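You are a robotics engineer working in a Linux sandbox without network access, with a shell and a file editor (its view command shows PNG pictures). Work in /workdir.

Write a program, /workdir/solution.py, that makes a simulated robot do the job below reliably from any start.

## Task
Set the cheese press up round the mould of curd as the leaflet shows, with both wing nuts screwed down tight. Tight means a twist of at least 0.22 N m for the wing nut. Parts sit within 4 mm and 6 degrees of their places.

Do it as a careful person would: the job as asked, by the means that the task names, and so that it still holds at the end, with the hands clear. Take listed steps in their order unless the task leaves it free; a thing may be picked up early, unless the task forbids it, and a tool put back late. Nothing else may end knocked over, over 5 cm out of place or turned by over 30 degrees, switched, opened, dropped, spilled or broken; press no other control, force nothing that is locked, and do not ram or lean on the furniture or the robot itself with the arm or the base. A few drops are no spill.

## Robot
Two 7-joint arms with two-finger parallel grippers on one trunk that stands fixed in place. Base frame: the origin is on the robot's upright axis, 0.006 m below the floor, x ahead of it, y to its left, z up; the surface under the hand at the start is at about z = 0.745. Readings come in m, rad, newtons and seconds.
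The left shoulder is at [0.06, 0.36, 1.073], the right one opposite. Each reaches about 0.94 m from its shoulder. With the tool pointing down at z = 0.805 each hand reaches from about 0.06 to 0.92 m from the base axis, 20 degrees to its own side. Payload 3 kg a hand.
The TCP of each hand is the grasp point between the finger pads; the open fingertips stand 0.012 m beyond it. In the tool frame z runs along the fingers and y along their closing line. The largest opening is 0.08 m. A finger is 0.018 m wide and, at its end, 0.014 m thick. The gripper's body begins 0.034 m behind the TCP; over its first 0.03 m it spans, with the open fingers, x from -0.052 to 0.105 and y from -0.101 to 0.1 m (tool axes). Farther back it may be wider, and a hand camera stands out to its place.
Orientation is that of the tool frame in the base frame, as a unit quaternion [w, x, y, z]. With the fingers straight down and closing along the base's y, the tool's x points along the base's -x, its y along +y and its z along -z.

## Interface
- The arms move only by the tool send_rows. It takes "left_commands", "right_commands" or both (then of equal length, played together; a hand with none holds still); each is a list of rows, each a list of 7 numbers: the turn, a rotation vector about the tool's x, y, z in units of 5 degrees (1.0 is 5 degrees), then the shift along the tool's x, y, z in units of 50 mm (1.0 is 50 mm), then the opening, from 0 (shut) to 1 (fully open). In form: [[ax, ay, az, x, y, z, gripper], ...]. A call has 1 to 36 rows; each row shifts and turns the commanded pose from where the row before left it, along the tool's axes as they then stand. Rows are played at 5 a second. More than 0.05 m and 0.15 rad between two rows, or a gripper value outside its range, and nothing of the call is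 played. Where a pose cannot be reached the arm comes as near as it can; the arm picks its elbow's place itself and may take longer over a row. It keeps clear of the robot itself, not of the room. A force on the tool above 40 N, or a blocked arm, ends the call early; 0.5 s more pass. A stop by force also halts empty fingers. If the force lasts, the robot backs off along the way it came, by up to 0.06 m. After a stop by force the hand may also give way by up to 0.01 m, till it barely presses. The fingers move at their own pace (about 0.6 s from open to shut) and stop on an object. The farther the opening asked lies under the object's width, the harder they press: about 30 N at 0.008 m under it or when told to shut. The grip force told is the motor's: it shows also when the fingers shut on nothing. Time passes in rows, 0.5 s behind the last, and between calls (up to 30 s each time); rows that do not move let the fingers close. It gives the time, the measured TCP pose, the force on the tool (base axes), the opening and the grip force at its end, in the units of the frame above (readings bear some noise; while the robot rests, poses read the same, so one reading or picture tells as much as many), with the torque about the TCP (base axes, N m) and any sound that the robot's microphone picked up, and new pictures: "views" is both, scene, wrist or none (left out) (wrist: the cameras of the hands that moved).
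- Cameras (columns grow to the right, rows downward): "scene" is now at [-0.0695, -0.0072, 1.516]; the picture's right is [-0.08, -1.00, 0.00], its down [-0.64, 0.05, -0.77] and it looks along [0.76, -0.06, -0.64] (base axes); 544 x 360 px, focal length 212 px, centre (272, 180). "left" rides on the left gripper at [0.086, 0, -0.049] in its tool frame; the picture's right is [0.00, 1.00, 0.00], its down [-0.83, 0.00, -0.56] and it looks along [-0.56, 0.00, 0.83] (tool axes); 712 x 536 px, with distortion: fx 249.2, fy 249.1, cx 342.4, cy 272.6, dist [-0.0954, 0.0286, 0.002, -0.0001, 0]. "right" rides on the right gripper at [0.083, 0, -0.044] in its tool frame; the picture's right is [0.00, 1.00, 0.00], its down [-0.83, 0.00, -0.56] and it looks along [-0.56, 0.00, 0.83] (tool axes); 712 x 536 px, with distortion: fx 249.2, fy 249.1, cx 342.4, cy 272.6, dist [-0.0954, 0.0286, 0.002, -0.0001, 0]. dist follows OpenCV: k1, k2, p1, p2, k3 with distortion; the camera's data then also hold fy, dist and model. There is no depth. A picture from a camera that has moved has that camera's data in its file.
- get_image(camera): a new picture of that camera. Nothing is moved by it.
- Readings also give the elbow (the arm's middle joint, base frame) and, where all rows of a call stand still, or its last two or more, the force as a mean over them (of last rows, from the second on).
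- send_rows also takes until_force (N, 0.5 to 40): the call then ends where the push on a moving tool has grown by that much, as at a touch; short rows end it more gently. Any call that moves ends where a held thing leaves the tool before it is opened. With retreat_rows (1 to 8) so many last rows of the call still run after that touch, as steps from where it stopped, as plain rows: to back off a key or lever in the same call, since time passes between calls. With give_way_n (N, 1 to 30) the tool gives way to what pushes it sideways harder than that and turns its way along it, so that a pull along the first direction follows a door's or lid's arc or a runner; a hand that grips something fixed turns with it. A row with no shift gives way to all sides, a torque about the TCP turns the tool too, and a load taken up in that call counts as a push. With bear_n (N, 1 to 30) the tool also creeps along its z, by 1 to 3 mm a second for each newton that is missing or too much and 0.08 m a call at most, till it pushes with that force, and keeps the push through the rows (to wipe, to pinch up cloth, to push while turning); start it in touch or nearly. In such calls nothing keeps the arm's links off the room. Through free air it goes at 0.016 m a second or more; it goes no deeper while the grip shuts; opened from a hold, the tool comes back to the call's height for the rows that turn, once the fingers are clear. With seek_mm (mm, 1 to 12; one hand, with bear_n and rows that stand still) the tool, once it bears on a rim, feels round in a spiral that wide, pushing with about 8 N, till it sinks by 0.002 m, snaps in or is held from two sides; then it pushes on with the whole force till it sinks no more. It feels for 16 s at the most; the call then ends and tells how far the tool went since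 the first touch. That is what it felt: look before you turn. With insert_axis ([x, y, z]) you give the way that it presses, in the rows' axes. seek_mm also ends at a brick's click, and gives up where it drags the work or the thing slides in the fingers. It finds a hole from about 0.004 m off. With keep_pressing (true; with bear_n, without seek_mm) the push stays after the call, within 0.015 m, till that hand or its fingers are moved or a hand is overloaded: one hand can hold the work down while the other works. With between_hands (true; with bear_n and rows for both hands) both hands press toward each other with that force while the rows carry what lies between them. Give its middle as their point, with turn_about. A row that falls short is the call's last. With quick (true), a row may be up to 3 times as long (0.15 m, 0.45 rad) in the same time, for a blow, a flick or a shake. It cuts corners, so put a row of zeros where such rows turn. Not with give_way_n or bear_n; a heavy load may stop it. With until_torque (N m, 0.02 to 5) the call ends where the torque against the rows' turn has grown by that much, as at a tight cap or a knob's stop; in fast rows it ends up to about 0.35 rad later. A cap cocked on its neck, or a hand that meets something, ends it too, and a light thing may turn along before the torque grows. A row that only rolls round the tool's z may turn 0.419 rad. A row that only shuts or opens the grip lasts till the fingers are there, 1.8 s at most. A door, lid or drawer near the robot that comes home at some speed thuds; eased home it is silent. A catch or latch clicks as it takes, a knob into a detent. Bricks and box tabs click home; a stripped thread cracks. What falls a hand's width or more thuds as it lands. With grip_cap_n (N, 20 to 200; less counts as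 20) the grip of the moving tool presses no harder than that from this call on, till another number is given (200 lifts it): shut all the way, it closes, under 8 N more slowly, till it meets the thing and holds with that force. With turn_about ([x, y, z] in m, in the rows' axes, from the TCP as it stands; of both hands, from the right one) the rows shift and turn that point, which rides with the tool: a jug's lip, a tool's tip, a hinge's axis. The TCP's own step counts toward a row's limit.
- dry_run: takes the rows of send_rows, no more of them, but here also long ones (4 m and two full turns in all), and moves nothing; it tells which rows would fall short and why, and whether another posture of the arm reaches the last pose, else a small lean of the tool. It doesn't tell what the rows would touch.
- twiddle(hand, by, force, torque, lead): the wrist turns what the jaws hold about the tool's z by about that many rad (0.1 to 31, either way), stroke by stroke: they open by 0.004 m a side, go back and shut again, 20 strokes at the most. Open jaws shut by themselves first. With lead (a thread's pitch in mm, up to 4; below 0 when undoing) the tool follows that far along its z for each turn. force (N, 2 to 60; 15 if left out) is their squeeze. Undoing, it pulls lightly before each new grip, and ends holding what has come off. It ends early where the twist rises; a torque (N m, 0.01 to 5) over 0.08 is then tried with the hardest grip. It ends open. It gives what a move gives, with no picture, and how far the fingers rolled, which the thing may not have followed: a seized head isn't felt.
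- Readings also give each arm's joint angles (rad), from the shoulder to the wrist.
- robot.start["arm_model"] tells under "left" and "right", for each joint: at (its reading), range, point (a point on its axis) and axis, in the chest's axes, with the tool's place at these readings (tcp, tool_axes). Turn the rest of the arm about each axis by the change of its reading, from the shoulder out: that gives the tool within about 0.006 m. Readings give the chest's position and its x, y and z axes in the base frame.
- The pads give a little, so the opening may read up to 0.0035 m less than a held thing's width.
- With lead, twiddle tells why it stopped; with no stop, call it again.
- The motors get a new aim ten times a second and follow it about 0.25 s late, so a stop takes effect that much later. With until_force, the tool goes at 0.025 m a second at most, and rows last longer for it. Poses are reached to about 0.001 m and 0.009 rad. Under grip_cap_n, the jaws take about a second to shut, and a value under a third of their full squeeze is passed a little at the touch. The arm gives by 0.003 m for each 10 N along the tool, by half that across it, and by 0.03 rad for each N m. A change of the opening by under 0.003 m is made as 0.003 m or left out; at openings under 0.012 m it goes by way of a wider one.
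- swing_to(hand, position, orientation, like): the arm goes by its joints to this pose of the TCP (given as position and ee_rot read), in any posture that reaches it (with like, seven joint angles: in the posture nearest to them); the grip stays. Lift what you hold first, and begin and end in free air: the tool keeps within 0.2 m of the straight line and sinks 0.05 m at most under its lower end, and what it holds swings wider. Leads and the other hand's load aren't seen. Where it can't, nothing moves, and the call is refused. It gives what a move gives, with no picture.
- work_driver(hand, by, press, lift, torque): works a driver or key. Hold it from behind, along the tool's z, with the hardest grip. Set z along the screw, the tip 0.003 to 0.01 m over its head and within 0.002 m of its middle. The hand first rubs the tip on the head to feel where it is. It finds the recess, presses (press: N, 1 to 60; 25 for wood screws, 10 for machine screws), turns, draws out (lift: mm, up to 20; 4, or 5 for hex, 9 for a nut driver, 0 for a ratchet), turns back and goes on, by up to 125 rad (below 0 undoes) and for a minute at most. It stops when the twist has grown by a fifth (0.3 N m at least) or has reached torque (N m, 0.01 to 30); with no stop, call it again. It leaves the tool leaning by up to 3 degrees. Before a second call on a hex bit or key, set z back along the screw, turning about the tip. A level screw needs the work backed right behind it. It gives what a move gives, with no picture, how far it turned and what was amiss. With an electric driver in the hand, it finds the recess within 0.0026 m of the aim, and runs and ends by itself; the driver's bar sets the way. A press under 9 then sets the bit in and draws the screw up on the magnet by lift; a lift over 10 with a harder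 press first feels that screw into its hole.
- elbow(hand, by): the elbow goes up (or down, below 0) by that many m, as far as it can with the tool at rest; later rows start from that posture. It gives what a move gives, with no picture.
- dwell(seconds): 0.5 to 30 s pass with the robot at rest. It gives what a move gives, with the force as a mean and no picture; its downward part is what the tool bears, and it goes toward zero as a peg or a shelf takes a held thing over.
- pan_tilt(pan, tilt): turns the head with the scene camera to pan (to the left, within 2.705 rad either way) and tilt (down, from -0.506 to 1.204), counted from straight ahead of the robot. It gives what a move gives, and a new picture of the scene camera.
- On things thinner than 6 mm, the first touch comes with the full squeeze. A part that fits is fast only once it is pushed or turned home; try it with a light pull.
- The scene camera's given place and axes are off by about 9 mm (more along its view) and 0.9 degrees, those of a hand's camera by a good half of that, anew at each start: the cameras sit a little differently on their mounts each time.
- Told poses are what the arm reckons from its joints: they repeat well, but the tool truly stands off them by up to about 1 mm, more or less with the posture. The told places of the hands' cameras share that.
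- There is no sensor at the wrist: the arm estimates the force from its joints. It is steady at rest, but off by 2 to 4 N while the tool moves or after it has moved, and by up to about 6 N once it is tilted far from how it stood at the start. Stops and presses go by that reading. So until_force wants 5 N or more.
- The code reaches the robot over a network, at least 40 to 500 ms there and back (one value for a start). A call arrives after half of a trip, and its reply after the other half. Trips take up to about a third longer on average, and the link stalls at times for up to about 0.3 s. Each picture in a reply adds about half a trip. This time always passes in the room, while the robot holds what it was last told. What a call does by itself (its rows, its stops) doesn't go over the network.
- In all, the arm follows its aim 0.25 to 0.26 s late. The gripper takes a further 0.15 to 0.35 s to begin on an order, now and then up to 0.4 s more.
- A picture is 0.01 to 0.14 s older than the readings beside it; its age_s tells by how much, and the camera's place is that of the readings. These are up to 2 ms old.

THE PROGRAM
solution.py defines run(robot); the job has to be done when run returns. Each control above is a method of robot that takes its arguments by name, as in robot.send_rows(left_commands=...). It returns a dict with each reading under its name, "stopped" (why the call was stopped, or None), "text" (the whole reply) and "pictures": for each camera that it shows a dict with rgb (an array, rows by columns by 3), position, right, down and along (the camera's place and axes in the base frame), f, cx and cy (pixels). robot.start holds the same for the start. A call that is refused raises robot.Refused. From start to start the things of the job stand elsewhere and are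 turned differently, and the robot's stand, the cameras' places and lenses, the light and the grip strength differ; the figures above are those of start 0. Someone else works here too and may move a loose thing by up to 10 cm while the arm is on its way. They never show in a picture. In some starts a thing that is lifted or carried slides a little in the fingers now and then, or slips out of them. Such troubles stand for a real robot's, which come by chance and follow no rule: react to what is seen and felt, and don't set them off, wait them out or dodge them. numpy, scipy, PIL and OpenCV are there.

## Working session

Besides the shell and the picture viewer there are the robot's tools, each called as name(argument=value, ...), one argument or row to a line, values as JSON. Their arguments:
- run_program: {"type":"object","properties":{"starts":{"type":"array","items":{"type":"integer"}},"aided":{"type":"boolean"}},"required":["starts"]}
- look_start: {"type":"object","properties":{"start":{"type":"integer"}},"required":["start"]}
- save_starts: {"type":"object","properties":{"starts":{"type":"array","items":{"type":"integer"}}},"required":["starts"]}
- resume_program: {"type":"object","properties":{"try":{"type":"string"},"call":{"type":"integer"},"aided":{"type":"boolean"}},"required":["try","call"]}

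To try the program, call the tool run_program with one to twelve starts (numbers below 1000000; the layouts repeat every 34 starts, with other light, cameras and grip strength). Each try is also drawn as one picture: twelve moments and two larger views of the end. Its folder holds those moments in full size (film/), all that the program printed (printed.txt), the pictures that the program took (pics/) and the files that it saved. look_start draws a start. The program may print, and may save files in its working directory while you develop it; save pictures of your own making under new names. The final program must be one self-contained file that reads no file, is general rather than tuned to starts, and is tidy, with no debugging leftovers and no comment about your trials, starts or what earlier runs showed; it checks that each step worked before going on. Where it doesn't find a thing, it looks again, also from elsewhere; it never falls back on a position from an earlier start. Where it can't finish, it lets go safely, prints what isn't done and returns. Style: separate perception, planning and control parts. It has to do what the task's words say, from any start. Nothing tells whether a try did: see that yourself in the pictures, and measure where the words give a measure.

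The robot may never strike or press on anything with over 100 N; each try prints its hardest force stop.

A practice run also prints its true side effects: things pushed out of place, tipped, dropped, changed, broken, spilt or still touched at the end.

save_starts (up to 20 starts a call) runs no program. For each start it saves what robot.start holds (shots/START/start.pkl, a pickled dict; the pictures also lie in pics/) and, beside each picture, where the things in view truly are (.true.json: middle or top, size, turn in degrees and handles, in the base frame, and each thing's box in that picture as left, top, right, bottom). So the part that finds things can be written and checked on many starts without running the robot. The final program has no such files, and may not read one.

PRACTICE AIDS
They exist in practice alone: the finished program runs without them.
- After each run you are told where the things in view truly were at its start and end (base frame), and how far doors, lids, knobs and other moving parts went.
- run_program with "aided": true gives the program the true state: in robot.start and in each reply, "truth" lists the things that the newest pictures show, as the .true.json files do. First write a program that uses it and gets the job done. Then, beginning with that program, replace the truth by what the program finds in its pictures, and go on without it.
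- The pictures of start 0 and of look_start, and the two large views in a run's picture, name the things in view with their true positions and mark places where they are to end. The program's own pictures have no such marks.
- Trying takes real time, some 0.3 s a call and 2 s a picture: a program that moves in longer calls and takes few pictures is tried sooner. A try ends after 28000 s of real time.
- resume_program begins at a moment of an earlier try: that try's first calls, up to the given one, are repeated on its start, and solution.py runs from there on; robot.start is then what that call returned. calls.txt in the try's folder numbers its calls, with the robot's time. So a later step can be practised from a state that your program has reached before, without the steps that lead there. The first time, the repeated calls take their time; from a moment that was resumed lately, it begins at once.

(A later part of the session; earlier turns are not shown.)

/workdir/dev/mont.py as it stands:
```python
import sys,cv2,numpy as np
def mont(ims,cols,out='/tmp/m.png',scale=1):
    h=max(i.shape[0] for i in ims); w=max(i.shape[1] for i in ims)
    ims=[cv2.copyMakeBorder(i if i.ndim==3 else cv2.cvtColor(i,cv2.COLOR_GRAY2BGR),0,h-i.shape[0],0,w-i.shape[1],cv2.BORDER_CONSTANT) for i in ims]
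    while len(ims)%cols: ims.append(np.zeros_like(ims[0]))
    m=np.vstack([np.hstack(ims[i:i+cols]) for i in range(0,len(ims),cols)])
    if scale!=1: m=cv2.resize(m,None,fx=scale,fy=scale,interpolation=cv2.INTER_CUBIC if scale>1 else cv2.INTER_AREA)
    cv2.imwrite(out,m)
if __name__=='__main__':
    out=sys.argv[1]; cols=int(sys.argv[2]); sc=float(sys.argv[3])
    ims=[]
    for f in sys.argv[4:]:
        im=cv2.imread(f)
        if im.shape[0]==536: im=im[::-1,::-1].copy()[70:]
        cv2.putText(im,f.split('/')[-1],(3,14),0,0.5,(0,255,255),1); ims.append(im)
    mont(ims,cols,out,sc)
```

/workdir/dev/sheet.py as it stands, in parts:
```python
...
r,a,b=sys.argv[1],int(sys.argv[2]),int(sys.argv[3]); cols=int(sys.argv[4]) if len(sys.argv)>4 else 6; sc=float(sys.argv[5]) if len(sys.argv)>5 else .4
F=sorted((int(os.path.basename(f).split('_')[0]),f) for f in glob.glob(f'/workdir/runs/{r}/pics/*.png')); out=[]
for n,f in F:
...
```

```bash
cd /workdir; cat src/c_vision.py; cat dev/suffix.py dev/rv.py
```

```text
# =====================================================================================
# Perception
# =====================================================================================

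ROUGH_TABLE = 0.74  # the table's height, to within some 0.015

# Tints against the grey table top in the same picture, and their spreads.
COLOURS = {
    "table": ((-0.05, 0.0, 0.0), (0.22, 0.04, 0.045)),
    "wood": ((0.15, 0.25, 0.38), (0.50, 0.12, 0.21)),
    "oak": ((-0.05, 0.33, 0.53), (0.45, 0.13, 0.26)),
    "walnut": ((-0.55, 0.31, 0.22), (0.38, 0.15, 0.15)),
    "white": ((0.52, 0.06, 0.08), (0.30, 0.08, 0.09)),
    "cream": ((0.33, 0.06, 0.13), (0.35, 0.08, 0.15)),
    "blue": ((-0.28, -0.29, -0.36), (0.65, 0.22, 0.19)),
    "orange": ((0.0, 0.60, 0.78), (0.50, 0.22, 0.50)),
    "green": ((-0.54, -0.58, 0.49), (0.70, 0.32, 0.24)),
    "steel": ((0.33, 0.05, 0.04), (0.55, 0.11, 0.12)),
    "brass": ((-0.33, 0.34, 1.05), (0.70, 0.21, 0.40)),
    "red": ((-0.25, 0.95, 0.15), (0.45, 0.32, 0.38)),
}


def resemblance(tints, colour):
    mean, spread = COLOURS[colour]
    return np.exp(-0.5 * norm((tints - mean) / spread) ** 2)


def sample(image, pixels):
    """The image's values at any array of pixel places."""
    places = pixels.reshape(-1, 2).astype(np.float32)
    padded = np.pad(places, ((0, 1024 - len(places) % 1024), (0, 0))).reshape(-1, 1024, 2)
    values = cv2.remap(image, padded, None, cv2.INTER_LINEAR, borderMode=cv2.BORDER_REPLICATE)
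    tail = image.shape[2:]
    return values.reshape(-1, *tail)[:len(places)].reshape(*pixels.shape[:-1], *tail)


def blurred(image, sigma):
    return cv2.GaussianBlur(image, (0, 0), sigma)


def tints_of(rgb):
    """A picture's brightness, red over green, and green over blue, as logarithms."""
    mixing = np.array([[1 / 3, 1, 0], [1 / 3, -1, 1], [1 / 3, 0, -1]], np.float32)
    return np.log(blurred(rgb.astype(np.float32), 0.8) + 10) @ mixing


def hand_shape(gap):
    """What a hand hides from its own camera."""
    solids = [Box((0.044, 0.21, 0.08), (0, 0, -0.073))]
    for side in (-1, 1):
        solids += [Box((0.018, 0.0145, 0.019), (0, side * (gap / 2 + 0.0072), 0.003)),
                   Box((0.021, 0.009, 0.044), (0, side * (gap / 2 + 0.0193), -0.021),
                       R=turn(X, 30 * side))]
    return Shape("hand", solids)


@dataclass
class Mount:
    """What is peculiar to a hand's camera."""

    error: Pose  # how it truly sits, in the frame that the robot tells for it
    grey: np.ndarray = None  # the tint that it gives the table
    place: Pose = None  # of that told frame on the tool


class View:
    """A picture of a hand's camera, with the pose and the opening of that hand."""

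    def __init__(self, picture, mount, tool, gap):
        self.picture, self.mount = picture, mount
        axes = np.array([picture["right"], picture["down"], picture["along"]]).T
        self.told = Pose(picture["position"], spin(rotvec(axes)))
        self.hand = Thing(hand_shape(gap),
                          self.told @ mount.place.inverse() if mount.place else tool)
        self.focal = np.array([picture["f"], picture.get("fy", picture["f"])])
        self.centre = np.array([picture["cx"], picture["cy"]])
        self.lens = np.array(picture.get("dist", np.zeros(5)))
        self.size = np.array(picture["rgb"].shape[1::-1])
        self.load = None  # what the hand holds, where that hides things

    @property
    def eye(self):
        return self.told @ self.mount.error

    @cached_property
    def light(self):
        return blurred((self.picture["rgb"].astype(np.float32) / 255) ** 1.5, 0.7)

    @cached_property
    def tints(self):
        return tints_of(self.picture["rgb"])

    @cached_property
    def oddness(self):
        """From 0 to 1: how much each pixel stands out from its surroundings."""
        around = tints_of(cv2.medianBlur(self.picture["rgb"].astype(np.uint8), 61))
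        return 1 - np.exp(-0.5 * norm((self.tints - around) / (0.25, 0.08, 0.14)) ** 2)

    def table_tints(self):
        points = lattice(0.78 + span(0.24, 0.025), span(0.55, 0.025), [ROUGH_TABLE])
        return sample(self.tints, self.project(points[self.shows(points)]))

    @cached_property
    def grey(self):
        """The table's tint in this picture, whose exposure differs a little from the others'."""
        seen = np.vstack([self.table_tints(), np.tile(self.mount.grey, (15, 1))])
        return np.median(seen[norm((seen - self.mount.grey) / COLOURS["table"][1]) < 1.5], axis=0)

    @cached_property
    def grain(self):
        """For each pixel, the doubled direction across an edge there; near zero with no edge."""
        logs = blurred(np.log(self.light + 0.02), 0.8)
        gx, gy = (cv2.Sobel(logs, -1, *order, scale=1 / 8) for order in ((1, 0), (0, 1)))
        xx, xy, yy = ((a * b).sum(-1) for a, b in ((gx, gx), (gx, gy), (gy, gy)))
        return blurred(np.dstack([xx - yy, 2 * xy]) / (xx + yy + 0.005)[..., None], 0.8)

    def project(self, points):
        """Pixel places; points behind the camera go far outside the picture."""
        q = self.eye.inner(points)
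        x, y = (np.clip(q[..., i] / np.maximum(q[..., 2], 1e-6), -3, 3) for i in (0, 1))
        k1, k2, p1, p2, k3 = self.lens
        r = x * x + y * y
        stretch = 1 + r * (k1 + r * (k2 + r * k3)) + 2 * (p1 * y + p2 * x)
        return np.stack([x * stretch + p2 * r, y * stretch + p1 * r], -1) * self.focal + self.centre

    def rays(self, pixels):
        """Directions in the camera's own axes."""
        plain = ((pixels - self.centre) / self.focal)[:, None]
        plain = cv2.undistortPointsIter(plain, np.eye(3), self.lens, None, None, (3, 40, 1e-9))
        return unit(np.c_[plain[:, 0], np.ones(len(plain))])

    def shows(self, points, things=()):
        """Which of the points are in the picture, and hidden neither by the hand nor by things."""
        eye = self.eye.p
        shown = (abs(self.project(points) - self.size / 2) < self.size / 2 - 6).all(-1)
        sight = unit(points - eye)
        for thing in filter(None, (self.hand, self.load, *things)):
            to = thing.middle - eye
            near = shown & (to @ to - (sight @ to) ** 2 < thing.shape.extent ** 2)
            if near.any():
                shown[near] = ~(thing.hides(eye, points[near], 0.0008, 0.98, coloured=False)
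                                | thing.hides(eye, points[near], -0.0005, 0.98, coloured=True))
        return shown

    def shows_plainly(self, thing, others):
        near = norm(self.eye.p - thing.middle) < min(20 * thing.shape.extent, 0.5)
        return near and self.shows(thing.core, others).mean() > 0.7

    def across(self, points, tangents):
        """The pixel places of edge points, and the directions across the edges there."""
        pixels = self.project(points)
        return pixels, unit(self.project(points + 1e-4 * tangents) - pixels)[:, ::-1] * [1, -1]

    def outline(self, thing, others=(), pixels=4):
        """Points and tangents of the thing's edges that should show."""
        eye = thing.pose.inner(self.eye.p)
        points, tangents = thing.shape.outline(eye, pixels * norm(eye) / self.focal[0])
        points, tangents = thing.pose.outer(points), tangents @ thing.pose.R.T
        shown = self.shows(points, others)
        return points[shown], tangents[shown]

    def nearest_edges(self, points, tangents, reach):
        """For each edge point: the edge in the picture within reach, its normal, its clarity."""
        pixels, normals = self.across(points, tangents)
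        steps = span(reach + 1, 0.5)
        light = sample(self.light, pixels[:, None] + steps[:, None] * normals[:, None])
        slope = norm((light[:, 2:] - light[:, :-2]) / (light.mean(1, keepdims=True) + 0.02))
        before, here, after, steps = slope[:, :-2], slope[:, 1:-1], slope[:, 2:], steps[2:-2]
        peaks = here * (here >= before) * (here > after)
        best = (np.sqrt(peaks) * (1 - 0.5 * (steps / reach) ** 2)).argmax(1)
        at = np.arange(len(best)), best
        offset = 0.25 * (after - before)[at] / np.maximum((2 * here - before - after)[at], 1e-6)
        found = pixels + (steps[best] + offset.clip(-0.5, 0.5))[:, None] * normals
        return found, normals, np.clip((peaks[at] - 0.03) / 0.12, 0, 1)

    def edges_on(self, thing, count=700):
        """Points and tangents of the edges that the picture shows on a thing."""
        pixels = np.argwhere(norm(self.grain) > 0.45)[:, ::-1]
        points, tangents = self.cast(pixels, thing)
        some = slice(None, None, len(points) // count + 1)
        pixels, _, clarity = self.nearest_edges(points[some], tangents[some], 1.5)
        return self.cast(pixels[clarity > 0.5], thing)

    def cast(self, pixels, thing):
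        """The points of a thing that these pixels show, and the way that the grain runs there."""
        eye, rays = self.eye, self.rays(pixels) @ self.eye.R.T
        depth = thing.depth(eye.p, rays, 0.0008)
        hit = depth < self.hand.depth(eye.p, rays, 0.002)
        across = np.arctan2(*sample(self.grain, pixels[hit]).T[::-1]) / 2
        along = np.stack([-np.sin(across), np.cos(across)], -1)
        return (eye.p + (depth[hit, None] + 0.0008) * rays[hit],
                unit(self.rays(pixels[hit] + along) @ eye.R.T - rays[hit]))

    def likeness(self, points, colour):
        """From 0 to 1: how like that colour the points look."""
        tints = sample(self.tints, self.project(points)) - self.grey
        bare = 0 if colour == "steel" else resemblance(tints, "table")
        return resemblance(tints, colour) * (1 - bare)


# Edges of a finger, in mm: along the tool's x, outwards from the pad's face, along the tool's z.
FINGER_EDGES = np.array([
    [(8.7, 1.0, 9.6), (8.7, 9.4, 9.6)], [(8.7, 9.4, 9.6), (8.7, 14.2, 9.6)],
    [(8.7, 14.2, 9.6), (8.7, 14.3, -4.0)], [(8.7, 9.4, 9.6), (8.7, 9.5, -8.4)],
    [(8.7, 7.5, -6.5), (-8.7, 7.7, -6.4)], [(-8.7, 7.0, -5.9), (-8.7, 0.5, -5.7)],
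    [(8.7, 14.3, -4.0), (10.4, 26.6, -25.1)], [(-8.7, 7.7, -6.4), (-10.3, 17.1, -22.3)],
]) / 1000


def matched_rays(views):
    """For each pair of views, the rays to features of the room that both show."""
    features = []
    for view in views:
        grey = cv2.cvtColor(view.picture["rgb"], cv2.COLOR_RGB2GRAY)
        above_fingers = int(view.project(view.hand.pose.outer((0, 0, 0.024)))[1])
        keys, marks = cv2.SIFT_create(contrastThreshold=0.015).detectAndCompute(
            grey[:above_fingers], None)
        if len(keys) > 10:
            features.append((view, view.rays(np.array([key.pt for key in keys]) - 0.25),
                             np.sqrt(marks / marks.sum(1, keepdims=True))))
    for (a, rays_a, marks_a), (b, rays_b, marks_b) in itertools.combinations(features, 2):
        pairs = np.array([(best.queryIdx, best.trainIdx)
                          for best, second in cv2.BFMatcher().knnMatch(marks_a, marks_b, k=2)
                          if best.distance < 0.8 * second.distance])
        if len(pairs) > 5 and norm(a.told.p - b.told.p) > 0.03:
            yield a, b, rays_a[pairs[:, 0]], rays_b[pairs[:, 1]]


def commonest_tint(views):
    seen = np.vstack([view.table_tints() for view in views])[::len(views)]
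    company = norm((seen[:, None] - seen) / COLOURS["table"][1]) < 1
    return np.median(seen[company[company.sum(1).argmax()]], axis=0)


def calibrate(views):
    """Find how a camera sits, from views with the hand wide open. Returns how well it fits.

    Rays to the same feature have to meet, and the fingers have to show where they are.
    """
    mount, matches = views[0].mount, list(matched_rays(views))
    mount.grey = commonest_tint(views)
    mean = np.mean([view.picture["rgb"] for view in views], axis=0)
    places = [view.hand.pose.inverse() @ view.told for view in views]
    mount.place = Pose(np.mean([place.p for place in places], axis=0),
                       Rotation.from_matrix([place.R for place in places]).mean().as_matrix())
    still = View({**views[0].picture, "rgb": mean}, mount, Pose(), 0.08)
    still.told = mount.place
    points, tangents = joined([segment(*((edge + [0, 0.04, 0]) * [1, side, 1]), 0.0015, 0.15)
                               for edge in FINGER_EDGES for side in (-1, 1)])

    def ray_gaps(error):
        mount.error, gaps = Pose(error[:3], spin(error[3:])), [np.zeros(1)]
        for a, b, rays_a, rays_b in matches:
            rays_a, rays_b, line = rays_a @ a.eye.R.T, rays_b @ b.eye.R.T, b.eye.p - a.eye.p
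            plane_a, plane_b = np.cross(line, rays_a), np.cross(line, rays_b)
            gaps.append((plane_a * rays_b).sum(1) / np.hypot(norm(plane_a), norm(plane_b)))
        return np.concatenate(gaps) * still.focal[0]

    def solve(error, limit, reach=None):
        good = abs(ray_gaps(error)) < limit
        found, normals, clarity = still.nearest_edges(points, tangents, reach or 1)

        def misfit(trial):
            gaps = ray_gaps(trial)[good]
            edges = ((still.project(points) - found) * normals).sum(1) * clarity * bool(reach)
            return np.r_[gaps, 0.5 * edges, trial / 0.05]

        return least_squares(misfit, error, loss="cauchy", f_scale=limit / 4, x_scale=0.01).x

    error = solve(solve(np.zeros(6), 12), 4)
    mount.error = Pose(R=spin(error[3:]))
    shifts = lattice(span(0.012, 0.0008), span(0.012, 0.0008), span(0.024, 0.0012))
    error[:3] = shifts[edge_votes(still, points, tangents, -shifts @ still.told.R.T).argmax()]
    for reach in (4, 2, 1.5):
        error = solve(error, 2, reach)
    mount.error = Pose(error[:3], spin(error[3:]))
    return edge_votes(still, points, tangents, np.zeros((1, 3)))[0] / len(points)


def edge_votes(view, points, tangents, shifts):
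    """For each shift, about how many of the edge points then lie on edges of their direction."""
    nx, ny = view.across(points, tangents)[1].T
    doubled = np.stack([nx * nx - ny * ny, 2 * nx * ny], -1)
    batches = np.array_split(shifts, len(shifts) // 2000 + 1)
    return np.concatenate([(sample(view.grain, view.project(points + batch[:, None])) * doubled)
                           .sum((1, 2)) for batch in batches])


def search(guesses, views, shifts, others=()):
    """Of the guessed things, each shifted in all the given ways, the one whose edges fit best."""
    results = []
    for guess in guesses:
        outlines = [view.outline(guess, others, 6) for view in views]
        votes = sum(edge_votes(view, *outline, shifts) for view, outline in zip(views, outlines))
        votes /= sum(len(points) for points, _ in outlines) + 10
        results.append((votes.max(), guess.at(guess.pose + shifts[votes.argmax()])))
    return max(results, key=first)[1]


# How far a fit may shift a thing (m) and turn it (degrees), along and about three axes.
ON_ITS_SUPPORT = (0.01, 0.01, 0, 0, 0, 10)
ABOUT_LEVEL = (0.01, 0.01, 0.0003, 0, 0, 10)
UPRIGHT = (0.01, 0.01, 0.005, 0, 0, 10)
ASKEW = (0.01, 0.01, 0.0007, 3, 3, 10)
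PLAY = {IRONWORK: (0.001, 0.001, 0, 0, 0, 0.3), THREADS: (0.0004, 0.0004, 0.0002, 0, 0, 0.1),
        CENTRE_HOLE: (0.001, 0.001, 0.0004, 0, 0, 0.3)}


def fit(thing, views, freedom, others=(), axes=np.eye(3), pivot=None, reaches=(4, 3, 2, 1.5, 1.5)):
    """The thing, moved so that its edges lie on those in the views."""
    scale = np.r_[freedom[:3], np.radians(freedom[3:])]
    pivot = thing.middle if pivot is None else pivot
    change, moved = np.zeros(6), thing
    for reach in reaches:
        rows = []
        for view in views:
            points, tangents = view.outline(moved, others, 3)
            found, normals, clarity = view.nearest_edges(points, tangents, reach)
            pixels = view.project(points)
            nudges = [*axes.T, *(np.cross(axis, points - pivot) for axis in axes.T)]
            effects = [((view.project(points + 1e-5 * nudge) - pixels) * normals).sum(1) / 1e-5
                       for nudge in nudges]
            gaps = ((found - pixels) * normals).sum(1)
            rows.append((np.transpose(effects) * scale, gaps, clarity))
        effects, gaps, clarity = joined(rows)
        step = np.zeros(6)
        for tolerance in reach * np.array([1, 0.5, 0.35, 0.35]):
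            weighted = effects.T * clarity / (1 + ((gaps - effects @ step) / tolerance) ** 2)
            step = np.linalg.solve(weighted @ effects + np.eye(6), weighted @ gaps - change)
        change += step
        shift, twist = (change * scale).reshape(2, 3) @ axes.T
        moved = thing.at(thing.pose.turned(spin(twist), pivot) + shift)
    return moved


def agreement(thing, views, others=()):
    """About the share of the thing's outline that lies on edges in the views."""
    outlines = [view.outline(thing, others) for view in views]
    votes = sum(edge_votes(view, *outline, np.zeros((1, 3)))[0]
                for view, outline in zip(views, outlines))
    return max(votes, 0) / (4 + sum(len(points) for points, _ in outlines))


def evidence(thing, views, others=()):
    """How well edges and colour bear out that the thing is there: about 1 if it is."""
    core, mark = thing.core, thing.shape.mark
    likes = [view.likeness(core[view.shows(core, others)], mark.colour) for view in views]
    colour = np.interp(np.concatenate([[0.2], *likes]).mean(), [0, 0.25, 0.7], [0, 0.9, 1.05])
    return agreement(thing, views, others) / thing.shape.crispness * colour




# ---------------- development logging ----------------
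import pickle, time, traceback, functools, sys
_LOG=[];_TRUTH={};_OUT=[];_t=[0]
_print=print
def print(*a): _OUT.append('%5.0f '%_t[0]+' '.join(map(str,a))); _VERB and _print(_OUT[-1])
_VERB=False
def _mm(v): return '('+' '.join('%.1f'%(1000*x) for x in v)+')'
def _tr(shape,p):
    n='cheese press base' if shape in (BASE,THREADS) else shape.name
    c=[t for t in _TRUTH.get('now',[]) if t['name']==n]
    if not c: return ''
    t=min(c,key=lambda t:norm(np.array(t['centre'])-p.p-shape.middle))
    if t['tilt']>3 or p.tilt>3: k=Thing(shape,p).skin; return ' TRUEERR~ %s yaw %s tilt %.0f/%s'%(_mm((k.min(0)+k.max(0))/2-t['centre']),t['yaw'],p.tilt,t['tilt'])
    return ' TRUEERR %s yaw %.1f tilt %s'%(_mm(p.p-[*t['centre'][:2],t['foot_top_z'][0]]),wrap(p.yaw-t['yaw'],shape.period) if shape.period else 0,t['tilt'])
class _Rec:
    def __init__(s,r): s.r=r; s.start=r.start; s.Refused=r.Refused; s.keep('start',{},r.start)
    def keep(s,n,k,r):
        r=dict(r); r['pictures']={c:{**{a:b for a,b in p.items() if a!='rgb'},'png':cv2.imencode('.png',p['rgb'])[1]} for c,p in r.get('pictures',{}).items()}; _LOG.append((n,k,r))
    def __getattr__(s,n):
        def f(**k):
            r=getattr(s.r,n)(**k); _TRUTH['calls']=_TRUTH.get('calls',0)+1; _VERB or s.keep(n,k,r); _t[0]=r.get('time_s',_t[0])
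            if n=='get_image': _TRUTH['now']=r.get('truth',[]); _TRUTH['n']=_TRUTH.get('n',-1)+1; r['pictures'][k['camera']]['n']=_TRUTH['n']
            else:
                t=[l for l in r['text'].split('\n') if l and not l.startswith(('left_','right_','chest','head','time_s','truth')) and 'joints allow' not in l and (n=='twiddle' or 'as much as was asked' not in l)]
                if t: print('   #',n,t)
            return r
        return f
def _wrap(cls,name,before=None,after=None):
    o=cls[name] if isinstance(cls,dict) else getattr(cls,name)
    def f(*a,**k):
        if before: before(*a,**k)
        r=o(*a,**k)
        if after: after(r,*a,**k)
        return r
    cls.__setitem__(name,f) if isinstance(cls,dict) else setattr(cls,name,f)
_STATES={};_RESUME=None;_BASECALL=0
_SH={s.name:s for s in [*globals().values(),*STANDS.values()] if isinstance(s,Shape)}
def _state(s): return dict(table=s.scene.table,bounds=s.scene.bounds,things=[(t.shape.name,t.pose.p,t.pose.R) for t in s.scene.things],hands=[(h.mount.error.p,h.mount.error.R,h.gap,h.mount.grey) for h in s.hands],places=[(h.mount.place.p,h.mount.place.R) for h in s.hands],tight=s.tight,readings=[{k:v for k,v in h.reading.items() if k.startswith(h.name)} for h in s.hands],start={k:s.robot.start[k] for k in ('chest position','chest axes','arm_model')})
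def _restore(s,d):
    s.scene.table,s.scene.bounds=d['table'],d['bounds']; s.scene.things=[Thing(_SH[n],Pose(p,R)) for n,p,R in d['things']]; s.tight=d['tight']
    for h,q in zip(s.hands,d.get('places',())): h.mount.place=Pose(*q)
    for h,(p,R,g,y),r in zip(s.hands,d['hands'],d['readings']): h.mount.grey=y; h.mount.error=Pose(p,R); h.gap=g; h.reading=r
def _mark(what):
    def f(s,st=STEPS[-2]):
        n=_TRUTH.get('calls',0)+_BASECALL; _STATES[n]=_state(s); print('==',what,st.shape.name,st.x,'call',n)
    return f
_wrap(Fitter,'install',_mark('install'))
_wrap(Fitter,'tighten',_mark('tighten'))
_wrap(Fitter,'take',lambda s,t,p:print(' take','RL'[p.limb.side>0],p.grasp.spot,p.grasp.rules.level,p.grasp.rules.roll,'tilt %.0f>%.0f'%(t.pose.tilt,p.seat.pose.tilt),'lean',p.grasp.lean,'cost %.1f'%p.cost,'twist %.0f'%twist_of(p.grasp.on(t))))
_wrap(Fitter,'slide',lambda s,d:print(' slide',d.bar.shape.name,'RL'[d.limb.side>0],'at %.0f'%(1000*d.press.p[0]),_mm(d.track[-1].p-d.track[0].p),'turn %.0f'%wrap(d.track[-1].yaw-d.track[0].yaw),'cost %.1f'%d.cost,'lean %.0f'%(180-d.press.tilt)))
_wrap(Scene,'relocate',lambda s,t,*a:setattr(t,'_p',t.pose),lambda r,s,t,*a:(t is a[-1] or norm(t._p.p-t.pose.p)>.001) and print('  relocate',t.shape.name,[v.picture['n'] for v in a[0][::len(a[0])-1 or 1]],r,_mm(t.pose.p-t._p.p),'%.0f° tilt %.0f'%(wrap(t.pose.yaw-t._p.yaw,t.shape.period or 360),t.pose.tilt),_tr(t.shape,t.pose)))
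_wrap(Fitter,'measure',None,lambda r,s,t,v,*a,**k:print('  measure',t.shape.name,[x.picture['n'] for x in v],_mm(r.p-t.pose.p),'%.1f°'%wrap(r.yaw-t.pose.yaw),'ev %.2f'%evidence(t.at(r),v,s.scene.others(t,*(h.load for h in s.hands))),_tr(t.shape,r)))
def _mh(w,h,v):
    T=v.hand.pose; r=w.hold; sh=_SH[w.portrait.name]; print('  hold',[v.picture['n']],_mm(r.outer(sh.middle)-h.outer(sh.middle)),'%.1f°'%np.degrees(rotvec(r.R@h.R.T))[1],'ag %.2f>%.2f'%(agreement(Thing(w.portrait,T@h),[v]),agreement(Thing(w.portrait,T@r),[v])),_tr(sh,T@r))
_wrap(HoldWatch,'__init__',None,lambda r,w,sh,h,v:_mh(w,h,v))
_wrap(HoldWatch,'update',lambda w,v:setattr(w,'_h',w.hold),lambda r,w,v:_mh(w,w._h,v))
_VIEWS=[];_F=[]
_wrap(Fitter,'__init__',None,lambda r,s,*a:_F.append(s))
_wrap(Hand,'look',None,lambda v,h:_VIEWS.append(dict(hand=h.name,tool=(h.pose.p,h.pose.R),gap=h.width,load=h.load and (h.load.shape.name,h.hold.p,h.hold.R),things=[(t.shape.name,t.pose.p,t.pose.R) for t in _F[-1].scene.things])))
_wrap(Hand,'feel',None,lambda r,h,g,*a,**k:r and print('  touch',_mm(h.pose.p-g.p),h.reading[h.name+'_wrist_force']))
_wrap(Hand,'set_gap',None,lambda r,h,g,**k:g==0 and print('  shut',h.width,h.reading[h.name+'_gripper_force']))
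_wrap(Hand,'home_in',None,lambda r,h,g,*a:print('  homed',_mm(h.pose.p-g.p),np.degrees(rotvec(h.pose.R@g.R.T)).round(2)))
_wrap(Fitter,'enter',None,lambda r,s,h,seat,o:print('  entered',r,_mm(h.load.pose.p-seat.pose.p-seat.entry*Z),'lean %.1f'%h.load.pose.tilt))
_wrap(Fitter,'lower',None,lambda r,s,h,seat:print('  lowered',r,_mm(h.load.pose.p-seat.pose.p)))
_wrap(Hand,'squeeze',None,lambda r,h,f:print('  squeeze %.2f'%r))
_wrap(Fitter,'screw_down',lambda s,n,t:print(' screw_down',_mm(n.pose.p),t))
def _nuts(): T=_F[-1].scene.table; return [(t['name'][:3],round(1000*(t['foot_top_z'][0]-T),1),t['yaw'],t['tilt']) for t in _TRUTH.get('now',[]) if t['name'] in ('wing nut','top bar')]
_wrap(Hand,'screw',lambda h,t:print('  screw %.1f'%(1000*t),h.name,'at %.1f'%(1000*((h.pose@h.hold).p[2]-_F[-1].scene.table)),_nuts()))
_run=run
def _resuming(d):
    def survey(s): _restore(s,d)
    Fitter.survey=survey
def run(robot):
    rec=_Rec(robot); t0=time.time()
    if _RESUME: d=pickle.loads(_RESUME); _resuming(d); rec.start={**rec.start,**d['start']}
    try: _run(rec)
    except Exception: print(traceback.format_exc()[-900:])
    print('real %.0f s, cpu %.0f s'%(time.time()-t0,time.process_time()))
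    if not _VERB:
        pickle.dump(_LOG,open('log.pkl','wb')); open('log.txt','w').write('\n'.join(_OUT)+'\n')
        pickle.dump(dict(states=_STATES,views=_VIEWS,resume=_RESUME,greys={h.name:h.mount.grey for h in _F[-1].hands},mounts={h.name:(h.mount.error.p,h.mount.error.R) for h in _F[-1].hands}),open('states.pkl','wb'))
"R=Run('013_start2'); v=R.view(i) (v.things, v.held, v.truth); offline access to a try's pictures"
import build, sol as S, numpy as np, pickle, glob, cv2, sys, time
from mont import mont
from pv import draw
np.set_printoptions(precision=2,suppress=True,linewidth=200)
SH={s.name:s for s in [*vars(S).values(),*S.STANDS.values()] if isinstance(s,S.Shape)}; SH['cheese press base']=S.BASE
class Run:
    def __init__(s,r):
        s.dir=sorted(glob.glob(f'/workdir/runs/*{r}'))[-1]; s.L=pickle.load(open(s.dir+'/log.pkl','rb')); s.D=pickle.load(open(s.dir+'/states.pkl','rb'))
        s.imgs=[r for n,k,r in s.L if n=='get_image']; s.M={h:S.Mount(S.Pose(*m)) for h,m in s.D['mounts'].items()}; s.n=len(s.D['views'])
        st=[*s.D['states'].values(),{}][0]
        for i,(h,m) in enumerate(s.M.items()):
            if 'places' in st: m.place=S.Pose(*st['places'][i]); continue
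            P=[v.hand.pose.inverse()@v.told for v in map(s.view,range(10)) if v.h==h]; m.place=S.Pose(np.mean([q.p for q in P],0),S.Rotation.from_matrix([q.R for q in P]).mean().as_matrix())
        for h,m in s.M.items(): m.grey=s.D['greys'][h] if 'greys' in s.D else S.commonest_tint([v for v in map(s.view,range(10)) if v.h==h])
    def view(s,i):
        d=s.D['views'][i]; p=dict(s.imgs[i]['pictures'][d['hand']]); p['rgb']=cv2.imdecode(p.pop('png'),1); p['n']=i
        v=S.View(p,s.M[d['hand']],S.Pose(*d['tool']),d['gap']); v.h=d['hand']
        v.things=[S.Thing(SH[n],S.Pose(p,R)) for n,p,R in d['things']]
        v.held=d['load'] and min((t for t in v.things if t.shape.name==d['load'][0]),key=lambda t:S.norm(t.pose.p-v.hand.pose.p))
        if v.held: v.things.remove(v.held)
        v.truth=[S.Thing(SH[t['name']],S.standing([*t['centre'][:2],t['foot_top_z'][0]],t['yaw'])) for t in s.imgs[i].get('truth',[]) if t['name'] in SH]
        return v
    def scene(s,i):
        sc=S.Scene(.74); sc.things=s.view(i).things; sc.table=sc.base.pose.p[2]; st=list(s.D['states'].values()); sc.bounds=st[0]['bounds'] if st else None; return sc
def of(T,sh): return [t for t in T if t.shape is sh]
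```

```bash
cd /workdir; cat runs/029_start391/printed.txt; ls runs/029_start391/pics | grep png | tr '\n' ' '; grep -v -e send_rows -e get_image runs/029_start391/calls.txt | head -50; tail -3 runs/029_start391/calls.txt; cat runs/029_start391/pics/$(ls runs/029_start391/pics | grep json | tail -1); cat dev/build.py dev/replay.py
```

```text
Looking again: the cheese mould is not where it was expected.
Looking again: the cheese mould is not where it was expected.
Looking again: the cheese mould is not where it was expected.
Looking again: the pusher block has left the fingers.
Looking again: the pusher block has left the fingers.
Looking again: the gauge pin has left the fingers.
Looking again: the gauge pin is not where it was expected.
Looking again: the right arm finds no free way.
Looking again: the gauge pin has left the fingers.
Looking again: the gauge pin is out of reach.
Looking again: the gauge pin is out of reach.
Looking again: the gauge pin is out of reach.
Looking again: the right arm was stopped in row 8 (right hand): the force on the tool passed its limit at 63 N (the readings are from after the stop); the commanded pose is now the measured one.
Looking again: the gauge pin is out of reach.
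Giving up: the gauge pin is out of reach.
Not fitted: gauge pin.
000_left.png 000_right.png 000_scene.png 006_left.png 008_left.png 011_left.png 013_left.png 016_left.png 020_right.png 022_right.png 025_right.png 027_right.png 030_right.png 036_right.png 038_right.png 040_right.png 047_right.png 049_right.png 055_right.png 061_right.png 064_right.png 069_right.png 074_right.png 082_left.png 089_left.png 091_left.png 093_left.png 096_left.png 098_left.png 1002_right.png 1006_right.png 1009_right.png 1011_right.png 1020_left.png 1022_left.png 1024_left.png 1026_left.png 1028_left.png 1032_right.png 1034_right.png 1036_right.png 1038_right.png 103_right.png 1040_right.png 1044_right.png 1046_right.png 1048_right.png 1052_right.png 1054_right.png 1059_right.png 105_right.png 1067_left.png 1069_left.png 1071_left.png 1073_left.png 1075_left.png 1079_right.png 107_right.png 1081_right.png 1083_right.png 1085_right.png 1087_right.png 1089_right.png 1091_right.png 1095_right.png 1100_left.png 1102_left.png 1105_left.png 1107_left.png 1109_left.png 110_right.png 1112_right.png 1114_right.png 1116_right.png 1118_right.png 1120_right.png 1124_right.png 1126_right.png 1128_right.png 112_right.png 1133_left.png 1135_left.png 1137_left.png 1139_left.png 1141_left.png 1145_right.png 1147_right.png 1149_right.png 1151_right.png 1153_right.png 1156_right.png 1158_right.png 1160_right.png 1165_left.png 1167_left.png 1169_left.png 116_left.png 1171_left.png 1173_left.png 1176_right.png 1178_right.png 1180_right.png 1182_right.png 1184_right.png 118_left.png 1190_left.png 1192_left.png 1194_left.png 1196_left.png 1198_left.png 1201_right.png 1203_right.png 1205_right.png 1207_right.png 1209_right.png 1211_right.png 1213_right.png 1216_right.png 1221_left.png 1223_left.png 1225_left.png 1227_left.png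 1229_left.png 122_left.png 1232_right.png 1234_right.png 1236_right.png 1238_right.png 1240_right.png 1242_right.png 1244_right.png 1248_right.png 126_left.png 132_left.png 134_left.png 136_left.png 138_left.png 140_left.png 144_right.png 146_right.png 148_right.png 150_right.png 152_right.png 156_left.png 158_left.png 160_left.png 164_left.png 169_left.png 171_left.png 174_left.png 176_left.png 178_left.png 181_right.png 183_right.png 185_right.png 188_right.png 190_right.png 194_left.png 196_left.png 198_left.png 202_left.png 204_left.png 209_left.png 214_left.png 218_left.png 224_left.png 228_left.png 233_left.png 235_left.png 240_left.png 246_left.png 248_left.png 253_left.png 257_left.png 262_left.png 265_left.png 270_left.png 279_left.png 282_left.png 284_left.png 286_left.png 288_left.png 292_right.png 294_right.png 296_right.png 298_right.png 300_right.png 304_left.png 306_left.png 308_left.png 312_left.png 314_left.png 319_left.png 324_left.png 332_left.png 335_left.png 340_left.png 348_left.png 350_left.png 352_left.png 354_left.png 356_left.png 360_right.png 362_right.png 364_right.png 366_right.png 368_right.png 372_left.png 374_left.png 376_left.png 379_left.png 381_left.png 387_left.png 392_left.png 401_left.png 403_left.png 408_left.png 414_left.png 416_left.png 421_left.png 425_left.png 431_right.png 433_right.png 438_right.png 444_right.png 454_left.png 456_left.png 461_left.png 467_left.png 469_left.png 471_left.png 475_left.png 480_left.png 484_left.png 488_right.png 490_right.png 495_right.png 501_right.png 503_right.png 508_right.png 512_right.png 516_right.png 518_right.png 523_right.png 528_right.png 530_right.png 535_right.png 539_right.png 545_right.png 547_right.png 552_right.png 555_right.png 557_right.png 559_right.png 561_right.png 566_right.png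 570_right.png 575_right.png 577_right.png 582_right.png 587_right.png 590_right.png 595_right.png 599_right.png 603_right.png 605_right.png 610_right.png 615_right.png 617_right.png 622_right.png 626_right.png 631_right.png 633_right.png 638_right.png 644_right.png 646_right.png 651_right.png 655_right.png 659_right.png 661_right.png 666_right.png 671_right.png 673_right.png 678_right.png 682_right.png 692_left.png 694_left.png 705_left.png 708_left.png 710_left.png 720_left.png 723_left.png 725_left.png 733_left.png 744_right.png 746_right.png 757_right.png 760_right.png 762_right.png 771_right.png 774_right.png 776_right.png 784_right.png 789_right.png 800_left.png 802_left.png 810_left.png 815_left.png 821_right.png 823_right.png 829_right.png 838_left.png 840_left.png 842_left.png 844_left.png 846_left.png 850_right.png 852_right.png 854_right.png 856_right.png 858_right.png 862_right.png 864_right.png 866_right.png 870_right.png 872_right.png 877_right.png 880_right.png 887_right.png 889_right.png 894_right.png 899_right.png 907_right.png 912_left.png 914_left.png 916_left.png 918_left.png 920_left.png 924_right.png 926_right.png 928_right.png 930_right.png 932_right.png 935_right.png 937_right.png 939_right.png 942_right.png 944_right.png 949_right.png 954_right.png 962_right.png 964_right.png 969_right.png 974_right.png 976_right.png 981_right.png 983_right.png 986_right.png 989_right.png 992_right.png 997_right.png 999_right.png 255 616.6 s swing_to
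651 1413.4 s twiddle
665 1492.4 s twiddle
679 1533.7 s twiddle
701 1641.0 s twiddle
715 1725.9 s twiddle
728 1797.8 s twiddle
753 1898.0 s twiddle
983 2369.7 s swing_to
1082 2637.7 s swing_to
1186 2921.1 s send_rows
1187 2924.1 s send_rows
1188 2927.5 s send_rows
{"position": [0.6519, -0.1411, 1.0427], "right": [-0.9706, 0.2407, 0.0024], "down": [0.2005, 0.8033, 0.5609], "along": [0.1331, 0.5449, -0.8279], "f": 249.2, "cx": 342.4, "cy": 272.6, "fy": 249.1, "dist": [-0.0954, 0.0286, 0.002, -0.0001, 0], "model": "radial", "age_s": 0.139}import glob,os,sys,pickle
def source(): return ''.join(open(f).read() for f in sorted(glob.glob('/workdir/src/*.py')))
def put(p,s):
    if not os.path.exists(p) or open(p).read()!=s: open(p+str(os.getpid()),'w').write(s); os.rename(p+str(os.getpid()),p)
put('/workdir/dev/sol.py',source()); put('/workdir/dev/sold.py',source()+open('/workdir/dev/suffix.py').read())
if __name__=='__main__':
    s=open('/workdir/dev/sol.py' if 'final' in sys.argv else '/workdir/dev/sold.py').read()
    for a in sys.argv[1:]:
        if a.endswith('.py'): s+=open('/workdir/dev/'+a).read()
    if 'resume' in sys.argv:
        n=int(sys.argv[3]); s+='_BASECALL=%d\n_RESUME=%r\n'%(n,pickle.dumps(pickle.load(open(f'/workdir/runs/{sys.argv[2]}/states.pkl','rb'))['states'][n]))
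    put('/workdir/solution.py',s)
"replay(run, upto): re-run the current program on a try's recorded replies; returns the Fitter"
import build, sold as S, numpy as np, pickle, glob, cv2, sys, traceback
from mont import mont
np.set_printoptions(precision=3,suppress=True,linewidth=200)
def rundir(r): return sorted(glob.glob(f'/workdir/runs/{r}' if '_' in str(r) else f'/workdir/runs/*_start{r}'))[-1]
class End(BaseException): pass
class Fake:
    class Refused(Exception): pass
    def __init__(s,r,upto): s.L=pickle.load(open(rundir(r)+'/log.pkl','rb')); s.i=0; s.upto=upto or len(s.L); s.start=s.next('start')
    def next(s,n):
        if s.i>=s.upto or s.L[s.i][0]!=n: raise End(f'call {s.i}: asked {n}')
        r=s.L[s.i][2]; s.i+=1
        for p in r['pictures'].values(): p['rgb']=cv2.imdecode(p.pop('png'),1)
        return r
    def __getattr__(s,n): return lambda **k:s.next(n)
VIEWS=[]
S._wrap(S.Hand,'look',None,lambda r,h:VIEWS.append(r))
def replay(r,upto=None,verbose=True):
    S._VERB=True; VIEWS.clear(); S._TRUTH.clear()
    if not verbose: S._print=lambda *a:0
    F=S.Fitter(S._Rec(Fake(r,upto)))
    try: F.assemble()
    except End as e: print('END',e)
    except Exception: print(traceback.format_exc()[-700:])
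    return F
from pv import draw
if __name__=='__main__': replay(sys.argv[1])
```

```bash
cd /workdir; cat src/a_geometry.py
```

```text
"""Set the cheese press up round the mould of curd, in the order of its leaflet.

Tray, mould, follower, pusher, pressure bar, springs, top bar, washers, wing nuts, gauge pin.

The file has five parts: geometry, the shapes of the things, perception, planning and control.
Lengths are in metres and angles in degrees, unless a name says otherwise.
"""
import heapq
import itertools
from contextlib import contextmanager, suppress
from dataclasses import dataclass, replace
from functools import cached_property, lru_cache

import cv2
import numpy as np
from scipy.optimize import differential_evolution, least_squares, linprog
from scipy.spatial.transform import Rotation

# =====================================================================================
# Geometry
# =====================================================================================

X, Y, Z = np.eye(3)


def first(pair):
    return pair[0]


def norm(v):
    return np.sqrt(np.einsum("...i,...i", v, v))


def unit(v):
    return v / np.maximum(norm(v), 1e-12)[..., None]


def cross(a, b):
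    (ax, ay, az), (bx, by, bz) = a, b
    return np.array([ay * bz - az * by, az * bx - ax * bz, ax * by - ay * bx])


def flat(v):
    """The level part of a vector."""
    return v * [1.0, 1.0, 0.0]


def spin(vector):
    return cv2.Rodrigues(np.array(vector, float))[0]


def turn(axis, degrees):
    return spin(np.radians(degrees) * np.asarray(axis, float))


def rotvec(matrix):
    return Rotation.from_matrix(matrix).as_rotvec()


def bearing(v):
    return float(np.degrees(np.arctan2(v[1], v[0])))


def heading(degrees):
    return np.array([np.cos(np.radians(degrees)), np.sin(np.radians(degrees)), 0.0])


def wrap(degrees, period=360.0):
    return (degrees + period / 2) % period - period / 2


def angle_between(a, b):
    return float(np.degrees(np.arccos(np.clip(unit(a) @ unit(b), -1, 1))))


def aligning(a, b):
    """The smallest rotation that takes direction a to direction b."""
    return turn(unit(cross(a, b)), angle_between(a, b))


def axes_of(y, z):
    """The axes with this z, and with their y as near to this one as can be."""
    x = unit(cross(y, z))
    return np.array([x, cross(z, x), z]).T


def lattice(*axes):
    return np.stack(np.meshgrid(*axes, indexing="ij"), -1).reshape(-1, len(axes))


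def span(half, step):
    n = int(round(half / step))
    return np.arange(-n, n + 1) * step


class Pose:
    """A frame: its origin p and its axes, the columns of R."""

    def __init__(self, p=(0, 0, 0), R=None):
        self.p = np.array(p, float)
        self.R = np.eye(3) if R is None else R

    def __matmul__(self, other):
        return Pose(self.p + self.R @ other.p, self.R @ other.R)

    def __add__(self, shift):
        return Pose(self.p + shift, self.R)

    def inverse(self):
        return Pose(-self.R.T @ self.p, self.R.T)

    def outer(self, points):
        """Points of this frame, given in the frame that it stands in."""
        return np.asarray(points, float) @ self.R.T + self.p

    def inner(self, points):
        return (np.asarray(points, float) - self.p) @ self.R

    def turned(self, rotation, about):
        return Pose(about + rotation @ (self.p - about), rotation @ self.R)

    def angle_to(self, other):
        return float(np.degrees(norm(rotvec(self.R.T @ other.R))))

    @property
    def yaw(self):
        return bearing(self.R[:, 0])

    @property
    def tilt(self):
        return angle_between(self.R[:, 2], Z)


def standing(point, yaw=0.0):
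    return Pose(point, turn(Z, yaw))


def segment(a, b, spacing, trim=0.05):
    """Points along a straight edge, with their tangents."""
    count = int(np.clip(norm(b - a) / spacing, 2, 40))
    shares = trim + (1 - 2 * trim) * (np.arange(count) + 0.5) / count
    return a + shares[:, None] * (b - a), np.tile(unit(b - a), (count, 1))


def circle(centre, radius, spacing):
    """Points along a level circle, with their tangents."""
    count = int(np.clip(2 * np.pi * radius / spacing, 12, 90))
    a = 2 * np.pi * (np.arange(count) + 0.5) / count
    out = np.stack([np.cos(a), np.sin(a), 0 * a], -1)
    return centre + radius * out, np.cross(Z, out)


def joined(pieces):
    return tuple(np.concatenate(column) for column in zip(*pieces))


def slab_crossing(start, step, half):
    """Where the lines start + t * step enter and leave the band within +-half."""
    step = np.where(abs(step) < 1e-12, 1e-12, step)
    a, b = (-half - start) / step, (half - start) / step
    return np.minimum(a, b), np.maximum(a, b)


def outside_distance(excess):
    """Signed distance to a solid, from how far a point lies beyond it along each axis."""
    return norm(np.maximum(excess, 0)) + np.minimum(excess.max(-1), 0)


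class Cylinder:
    """An upright cylinder. One without a colour is not looked for in pictures."""

    def __init__(self, radius, low, high, colour=None, x=0.0, y=0.0):
        self.radius, self.half, self.colour = radius, (high - low) / 2, colour
        self.centre = np.array([x, y, (low + high) / 2])

    def distance(self, points):
        q = points - self.centre
        return outside_distance(
            np.stack([norm(q[..., :2]) - self.radius, abs(q[..., 2]) - self.half], -1))

    def crossing(self, eye, points, grow):
        o, d = eye - self.centre, points - eye
        a = (d[..., :2] ** 2).sum(-1) + 1e-14
        b = d[..., :2] @ o[:2] / a
        root = np.sqrt(np.maximum(b * b - (o[:2] @ o[:2] - (self.radius + grow) ** 2) / a, 0))
        enter, leave = slab_crossing(o[2], d[..., 2], self.half + grow)
        return np.maximum(enter, -b - root), np.minimum(leave, -b + root)

    def edges(self, eye, spacing):
        up = self.half * Z
        found = [circle(self.centre + s * up, self.radius, spacing) for s in (-1, 1)]
        away = flat(eye - self.centre)
        if norm(away) > 1.5 * self.radius:
            opening = np.degrees(np.arccos(self.radius / norm(away)))
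            for s in (-1, 1):
                side = self.centre + self.radius * heading(bearing(away) + s * opening)
                found.append(segment(side - up, side + up, spacing))
        return found

    def skin(self, spacing):
        levels = np.linspace(-self.half, self.half, int(2 * self.half / spacing) + 2)
        return np.vstack([circle(self.centre + z * Z, self.radius, spacing)[0] for z in levels])


class Box:
    """A box round a frame's origin. One without a colour is not looked for in pictures."""

    def __init__(self, size, centre, colour=None, R=None):
        self.half, self.frame, self.colour = np.array(size) / 2, Pose(centre, R), colour

    def distance(self, points):
        return outside_distance(abs(self.frame.inner(points)) - self.half)

    def crossing(self, eye, points, grow):
        o = self.frame.inner(eye)
        enter, leave = slab_crossing(o, self.frame.inner(points) - o, self.half + grow)
        return enter.max(-1), leave.min(-1)

    def corner_pairs(self):
        for axis, signs in itertools.product(range(3), lattice([-1, 1], [-1, 1])):
            yield [self.frame.outer(np.insert(signs, axis, end) * self.half) for end in (-1, 1)]

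    def edges(self, eye, spacing):
        return [segment(a, b, spacing) for a, b in self.corner_pairs() if norm(b - a) > spacing]

    def skin(self, spacing):
        return np.unique(np.vstack([np.linspace(a, b, int(norm(b - a) / spacing) + 2)
                                    for a, b in self.corner_pairs()]), axis=0)


class Plate:
    """An upright plate with a convex outline (x, z)."""

    def __init__(self, outline, thickness, colour):
        self.faces = np.array([np.insert(outline, 1, s * thickness / 2, axis=1) for s in (-1, 1)])
        self.sides = np.roll(self.faces[0], -1, axis=0) - self.faces[0]
        self.normals, self.colour = np.vstack([unit(np.cross(self.sides, Y)), Y]).T, colour
        reach = np.vstack(self.faces) @ self.normals
        self.half = np.ptp(reach, axis=0) / 2
        self.middle = reach.min(0) + self.half

    def distance(self, points):
        return (abs(points @ self.normals - self.middle) - self.half).max(-1)

    def crossing(self, eye, points, grow):
        enter, leave = slab_crossing(eye @ self.normals - self.middle,
                                     (points - eye) @ self.normals, self.half + grow)
        return enter.max(-1), leave.min(-1)

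    def edges(self, eye, spacing):
        return [segment(corner, corner + side, spacing)
                for face in self.faces for corner, side in zip(face, self.sides)]

    def skin(self, spacing):
        return np.vstack(self.faces)


class Shape:
    """Solids, and level rings (centre, radius) that show on them, in a thing's own frame.

    That frame has its origin under the middle of the thing, z up and x along it.
    """

    def __init__(self, name, solids, rings=(), period=0, mark=None, crispness=0.8):
        self.name, self.solids, self.rings = name, solids, rings
        self.crispness = crispness  # the share of its outline that shows as edges in a picture
        self.mark = mark or solids[0]  # the solid whose colour gives the thing away
        alike = [s for s in solids[1:] if s.colour == self.mark.colour]
        skins = [s.skin(0.01) for s in (self.mark, *alike)]
        self.core = np.vstack([0.8 * skin + 0.2 * skin.mean(0) for skin in skins])
        self.period = period  # the turn after which it looks the same; 0 if it is round
        self.skin = np.vstack([s.skin(0.015) for s in solids])
        self.height = self.skin[:, 2].max()
        self.middle = self.height / 2 * Z
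        self.extent = norm(self.skin - self.middle).max()

    def distance(self, points):
        return np.min([s.distance(points) for s in self.solids], axis=0)

    def hides(self, eye, points, grow, upto=1.0, coloured=None):
        """Which of the sight lines from the eye to the points pass through the solids."""
        hidden = np.zeros(points.shape[:-1], bool)
        for solid in self.solids:
            if coloured in (None, bool(solid.colour)):
                enter, leave = solid.crossing(eye, points, grow)
                hidden |= np.maximum(enter, 0) < np.minimum(leave, upto)
        return hidden

    def outline(self, eye, spacing):
        """Points and tangents of the edges that an eye at this place sees."""
        pieces = [e for s in self.solids if s.colour for e in s.edges(eye, spacing)]
        pieces += [circle(np.array(centre), radius, spacing) for centre, radius in self.rings]
        points, tangents = joined(pieces)
        seen = ~(self.hides(eye, points, -0.0001, coloured=True)
                 | self.hides(eye, points, 0.0008, upto=0.98, coloured=False))
        return points[seen], tangents[seen]


@dataclass(eq=False)
class Thing:
    shape: Shape
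    pose: Pose

    @property
    def middle(self):
        return self.pose.outer(self.shape.middle)

    @property
    def skin(self):
        return self.pose.outer(self.shape.skin)

    @property
    def core(self):
        return self.pose.outer(self.shape.core)

    @property
    def lowest(self):
        return self.skin[:, 2].min()

    @property
    def fallen(self):
        return self.pose.tilt > 55

    def at(self, pose):
        return Thing(self.shape, pose)

    def distance(self, points):
        return self.shape.distance(self.pose.inner(points))

    def hides(self, eye, points, grow, upto=1.0, coloured=None):
        return self.shape.hides(self.pose.inner(eye), self.pose.inner(points), grow, upto, coloured)

    def depth(self, eye, rays, grow):
        """How far the rays run from the eye to the thing; without end for those that miss it."""
        crossings = (solid.crossing(self.pose.inner(eye), self.pose.inner(eye + rays), grow)
                     for solid in self.shape.solids)
        return np.min([np.where((0 < enter) & (enter < leave), enter, np.inf)
                       for enter, leave in crossings], axis=0)


def posed(shape, attitude):
    """A thing in some attitude that rests on the origin, with its mark straight above it."""
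    thing = Thing(shape, Pose(R=attitude))
    return thing.at(thing.pose + (-flat(thing.core.mean(0)) - thing.lowest * Z))


def same_looks(shape, pose):
    """The poses in which a part looks and fits as it does in this one."""
    return [pose @ standing((0, 0, 0), yaw) for yaw in range(0, 360, shape.period or 15)]
```

```bash
cd /workdir/dev; cat > sheet2.py <<'E'
"sheet2.py run n1,n2,... [cols] [scale] [crop]"
import sys,glob,cv2,os
from mont import mont
r=sys.argv[1]; ns=[int(x) for x in sys.argv[2].split(',')]; cols=int(sys.argv[3]); sc=float(sys.argv[4])
F=dict((int(os.path.basename(f).split('_')[0]),f) for f in glob.glob(f'/workdir/runs/{r}/pics/*.png')); out=[]
for n in ns:
    im=cv2.imread(F[n])[::-1,::-1]
    if 'crop' in sys.argv: im=im[40:340,220:520]
    im=cv2.resize(im,None,fx=sc,fy=sc,interpolation=cv2.INTER_AREA if sc<1 else cv2.INTER_CUBIC); cv2.putText(im,str(n),(3,16),0,.55,(0,255,255),2); out.append(im)
mont(out,cols)
E
python sheet2.py 029_start391 821,823,829,862,864,866,870,872,877,880,887,889,894,899,907,935,937,939,942,944,949,954,962,964,969,974,976,981,983,986,989,992,997,999,1002,1006,1009,1011,1044,1046,1048,1052,1054,1059,1089,1091,1095,1124 6 0.44
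```

```text
(no output)
```

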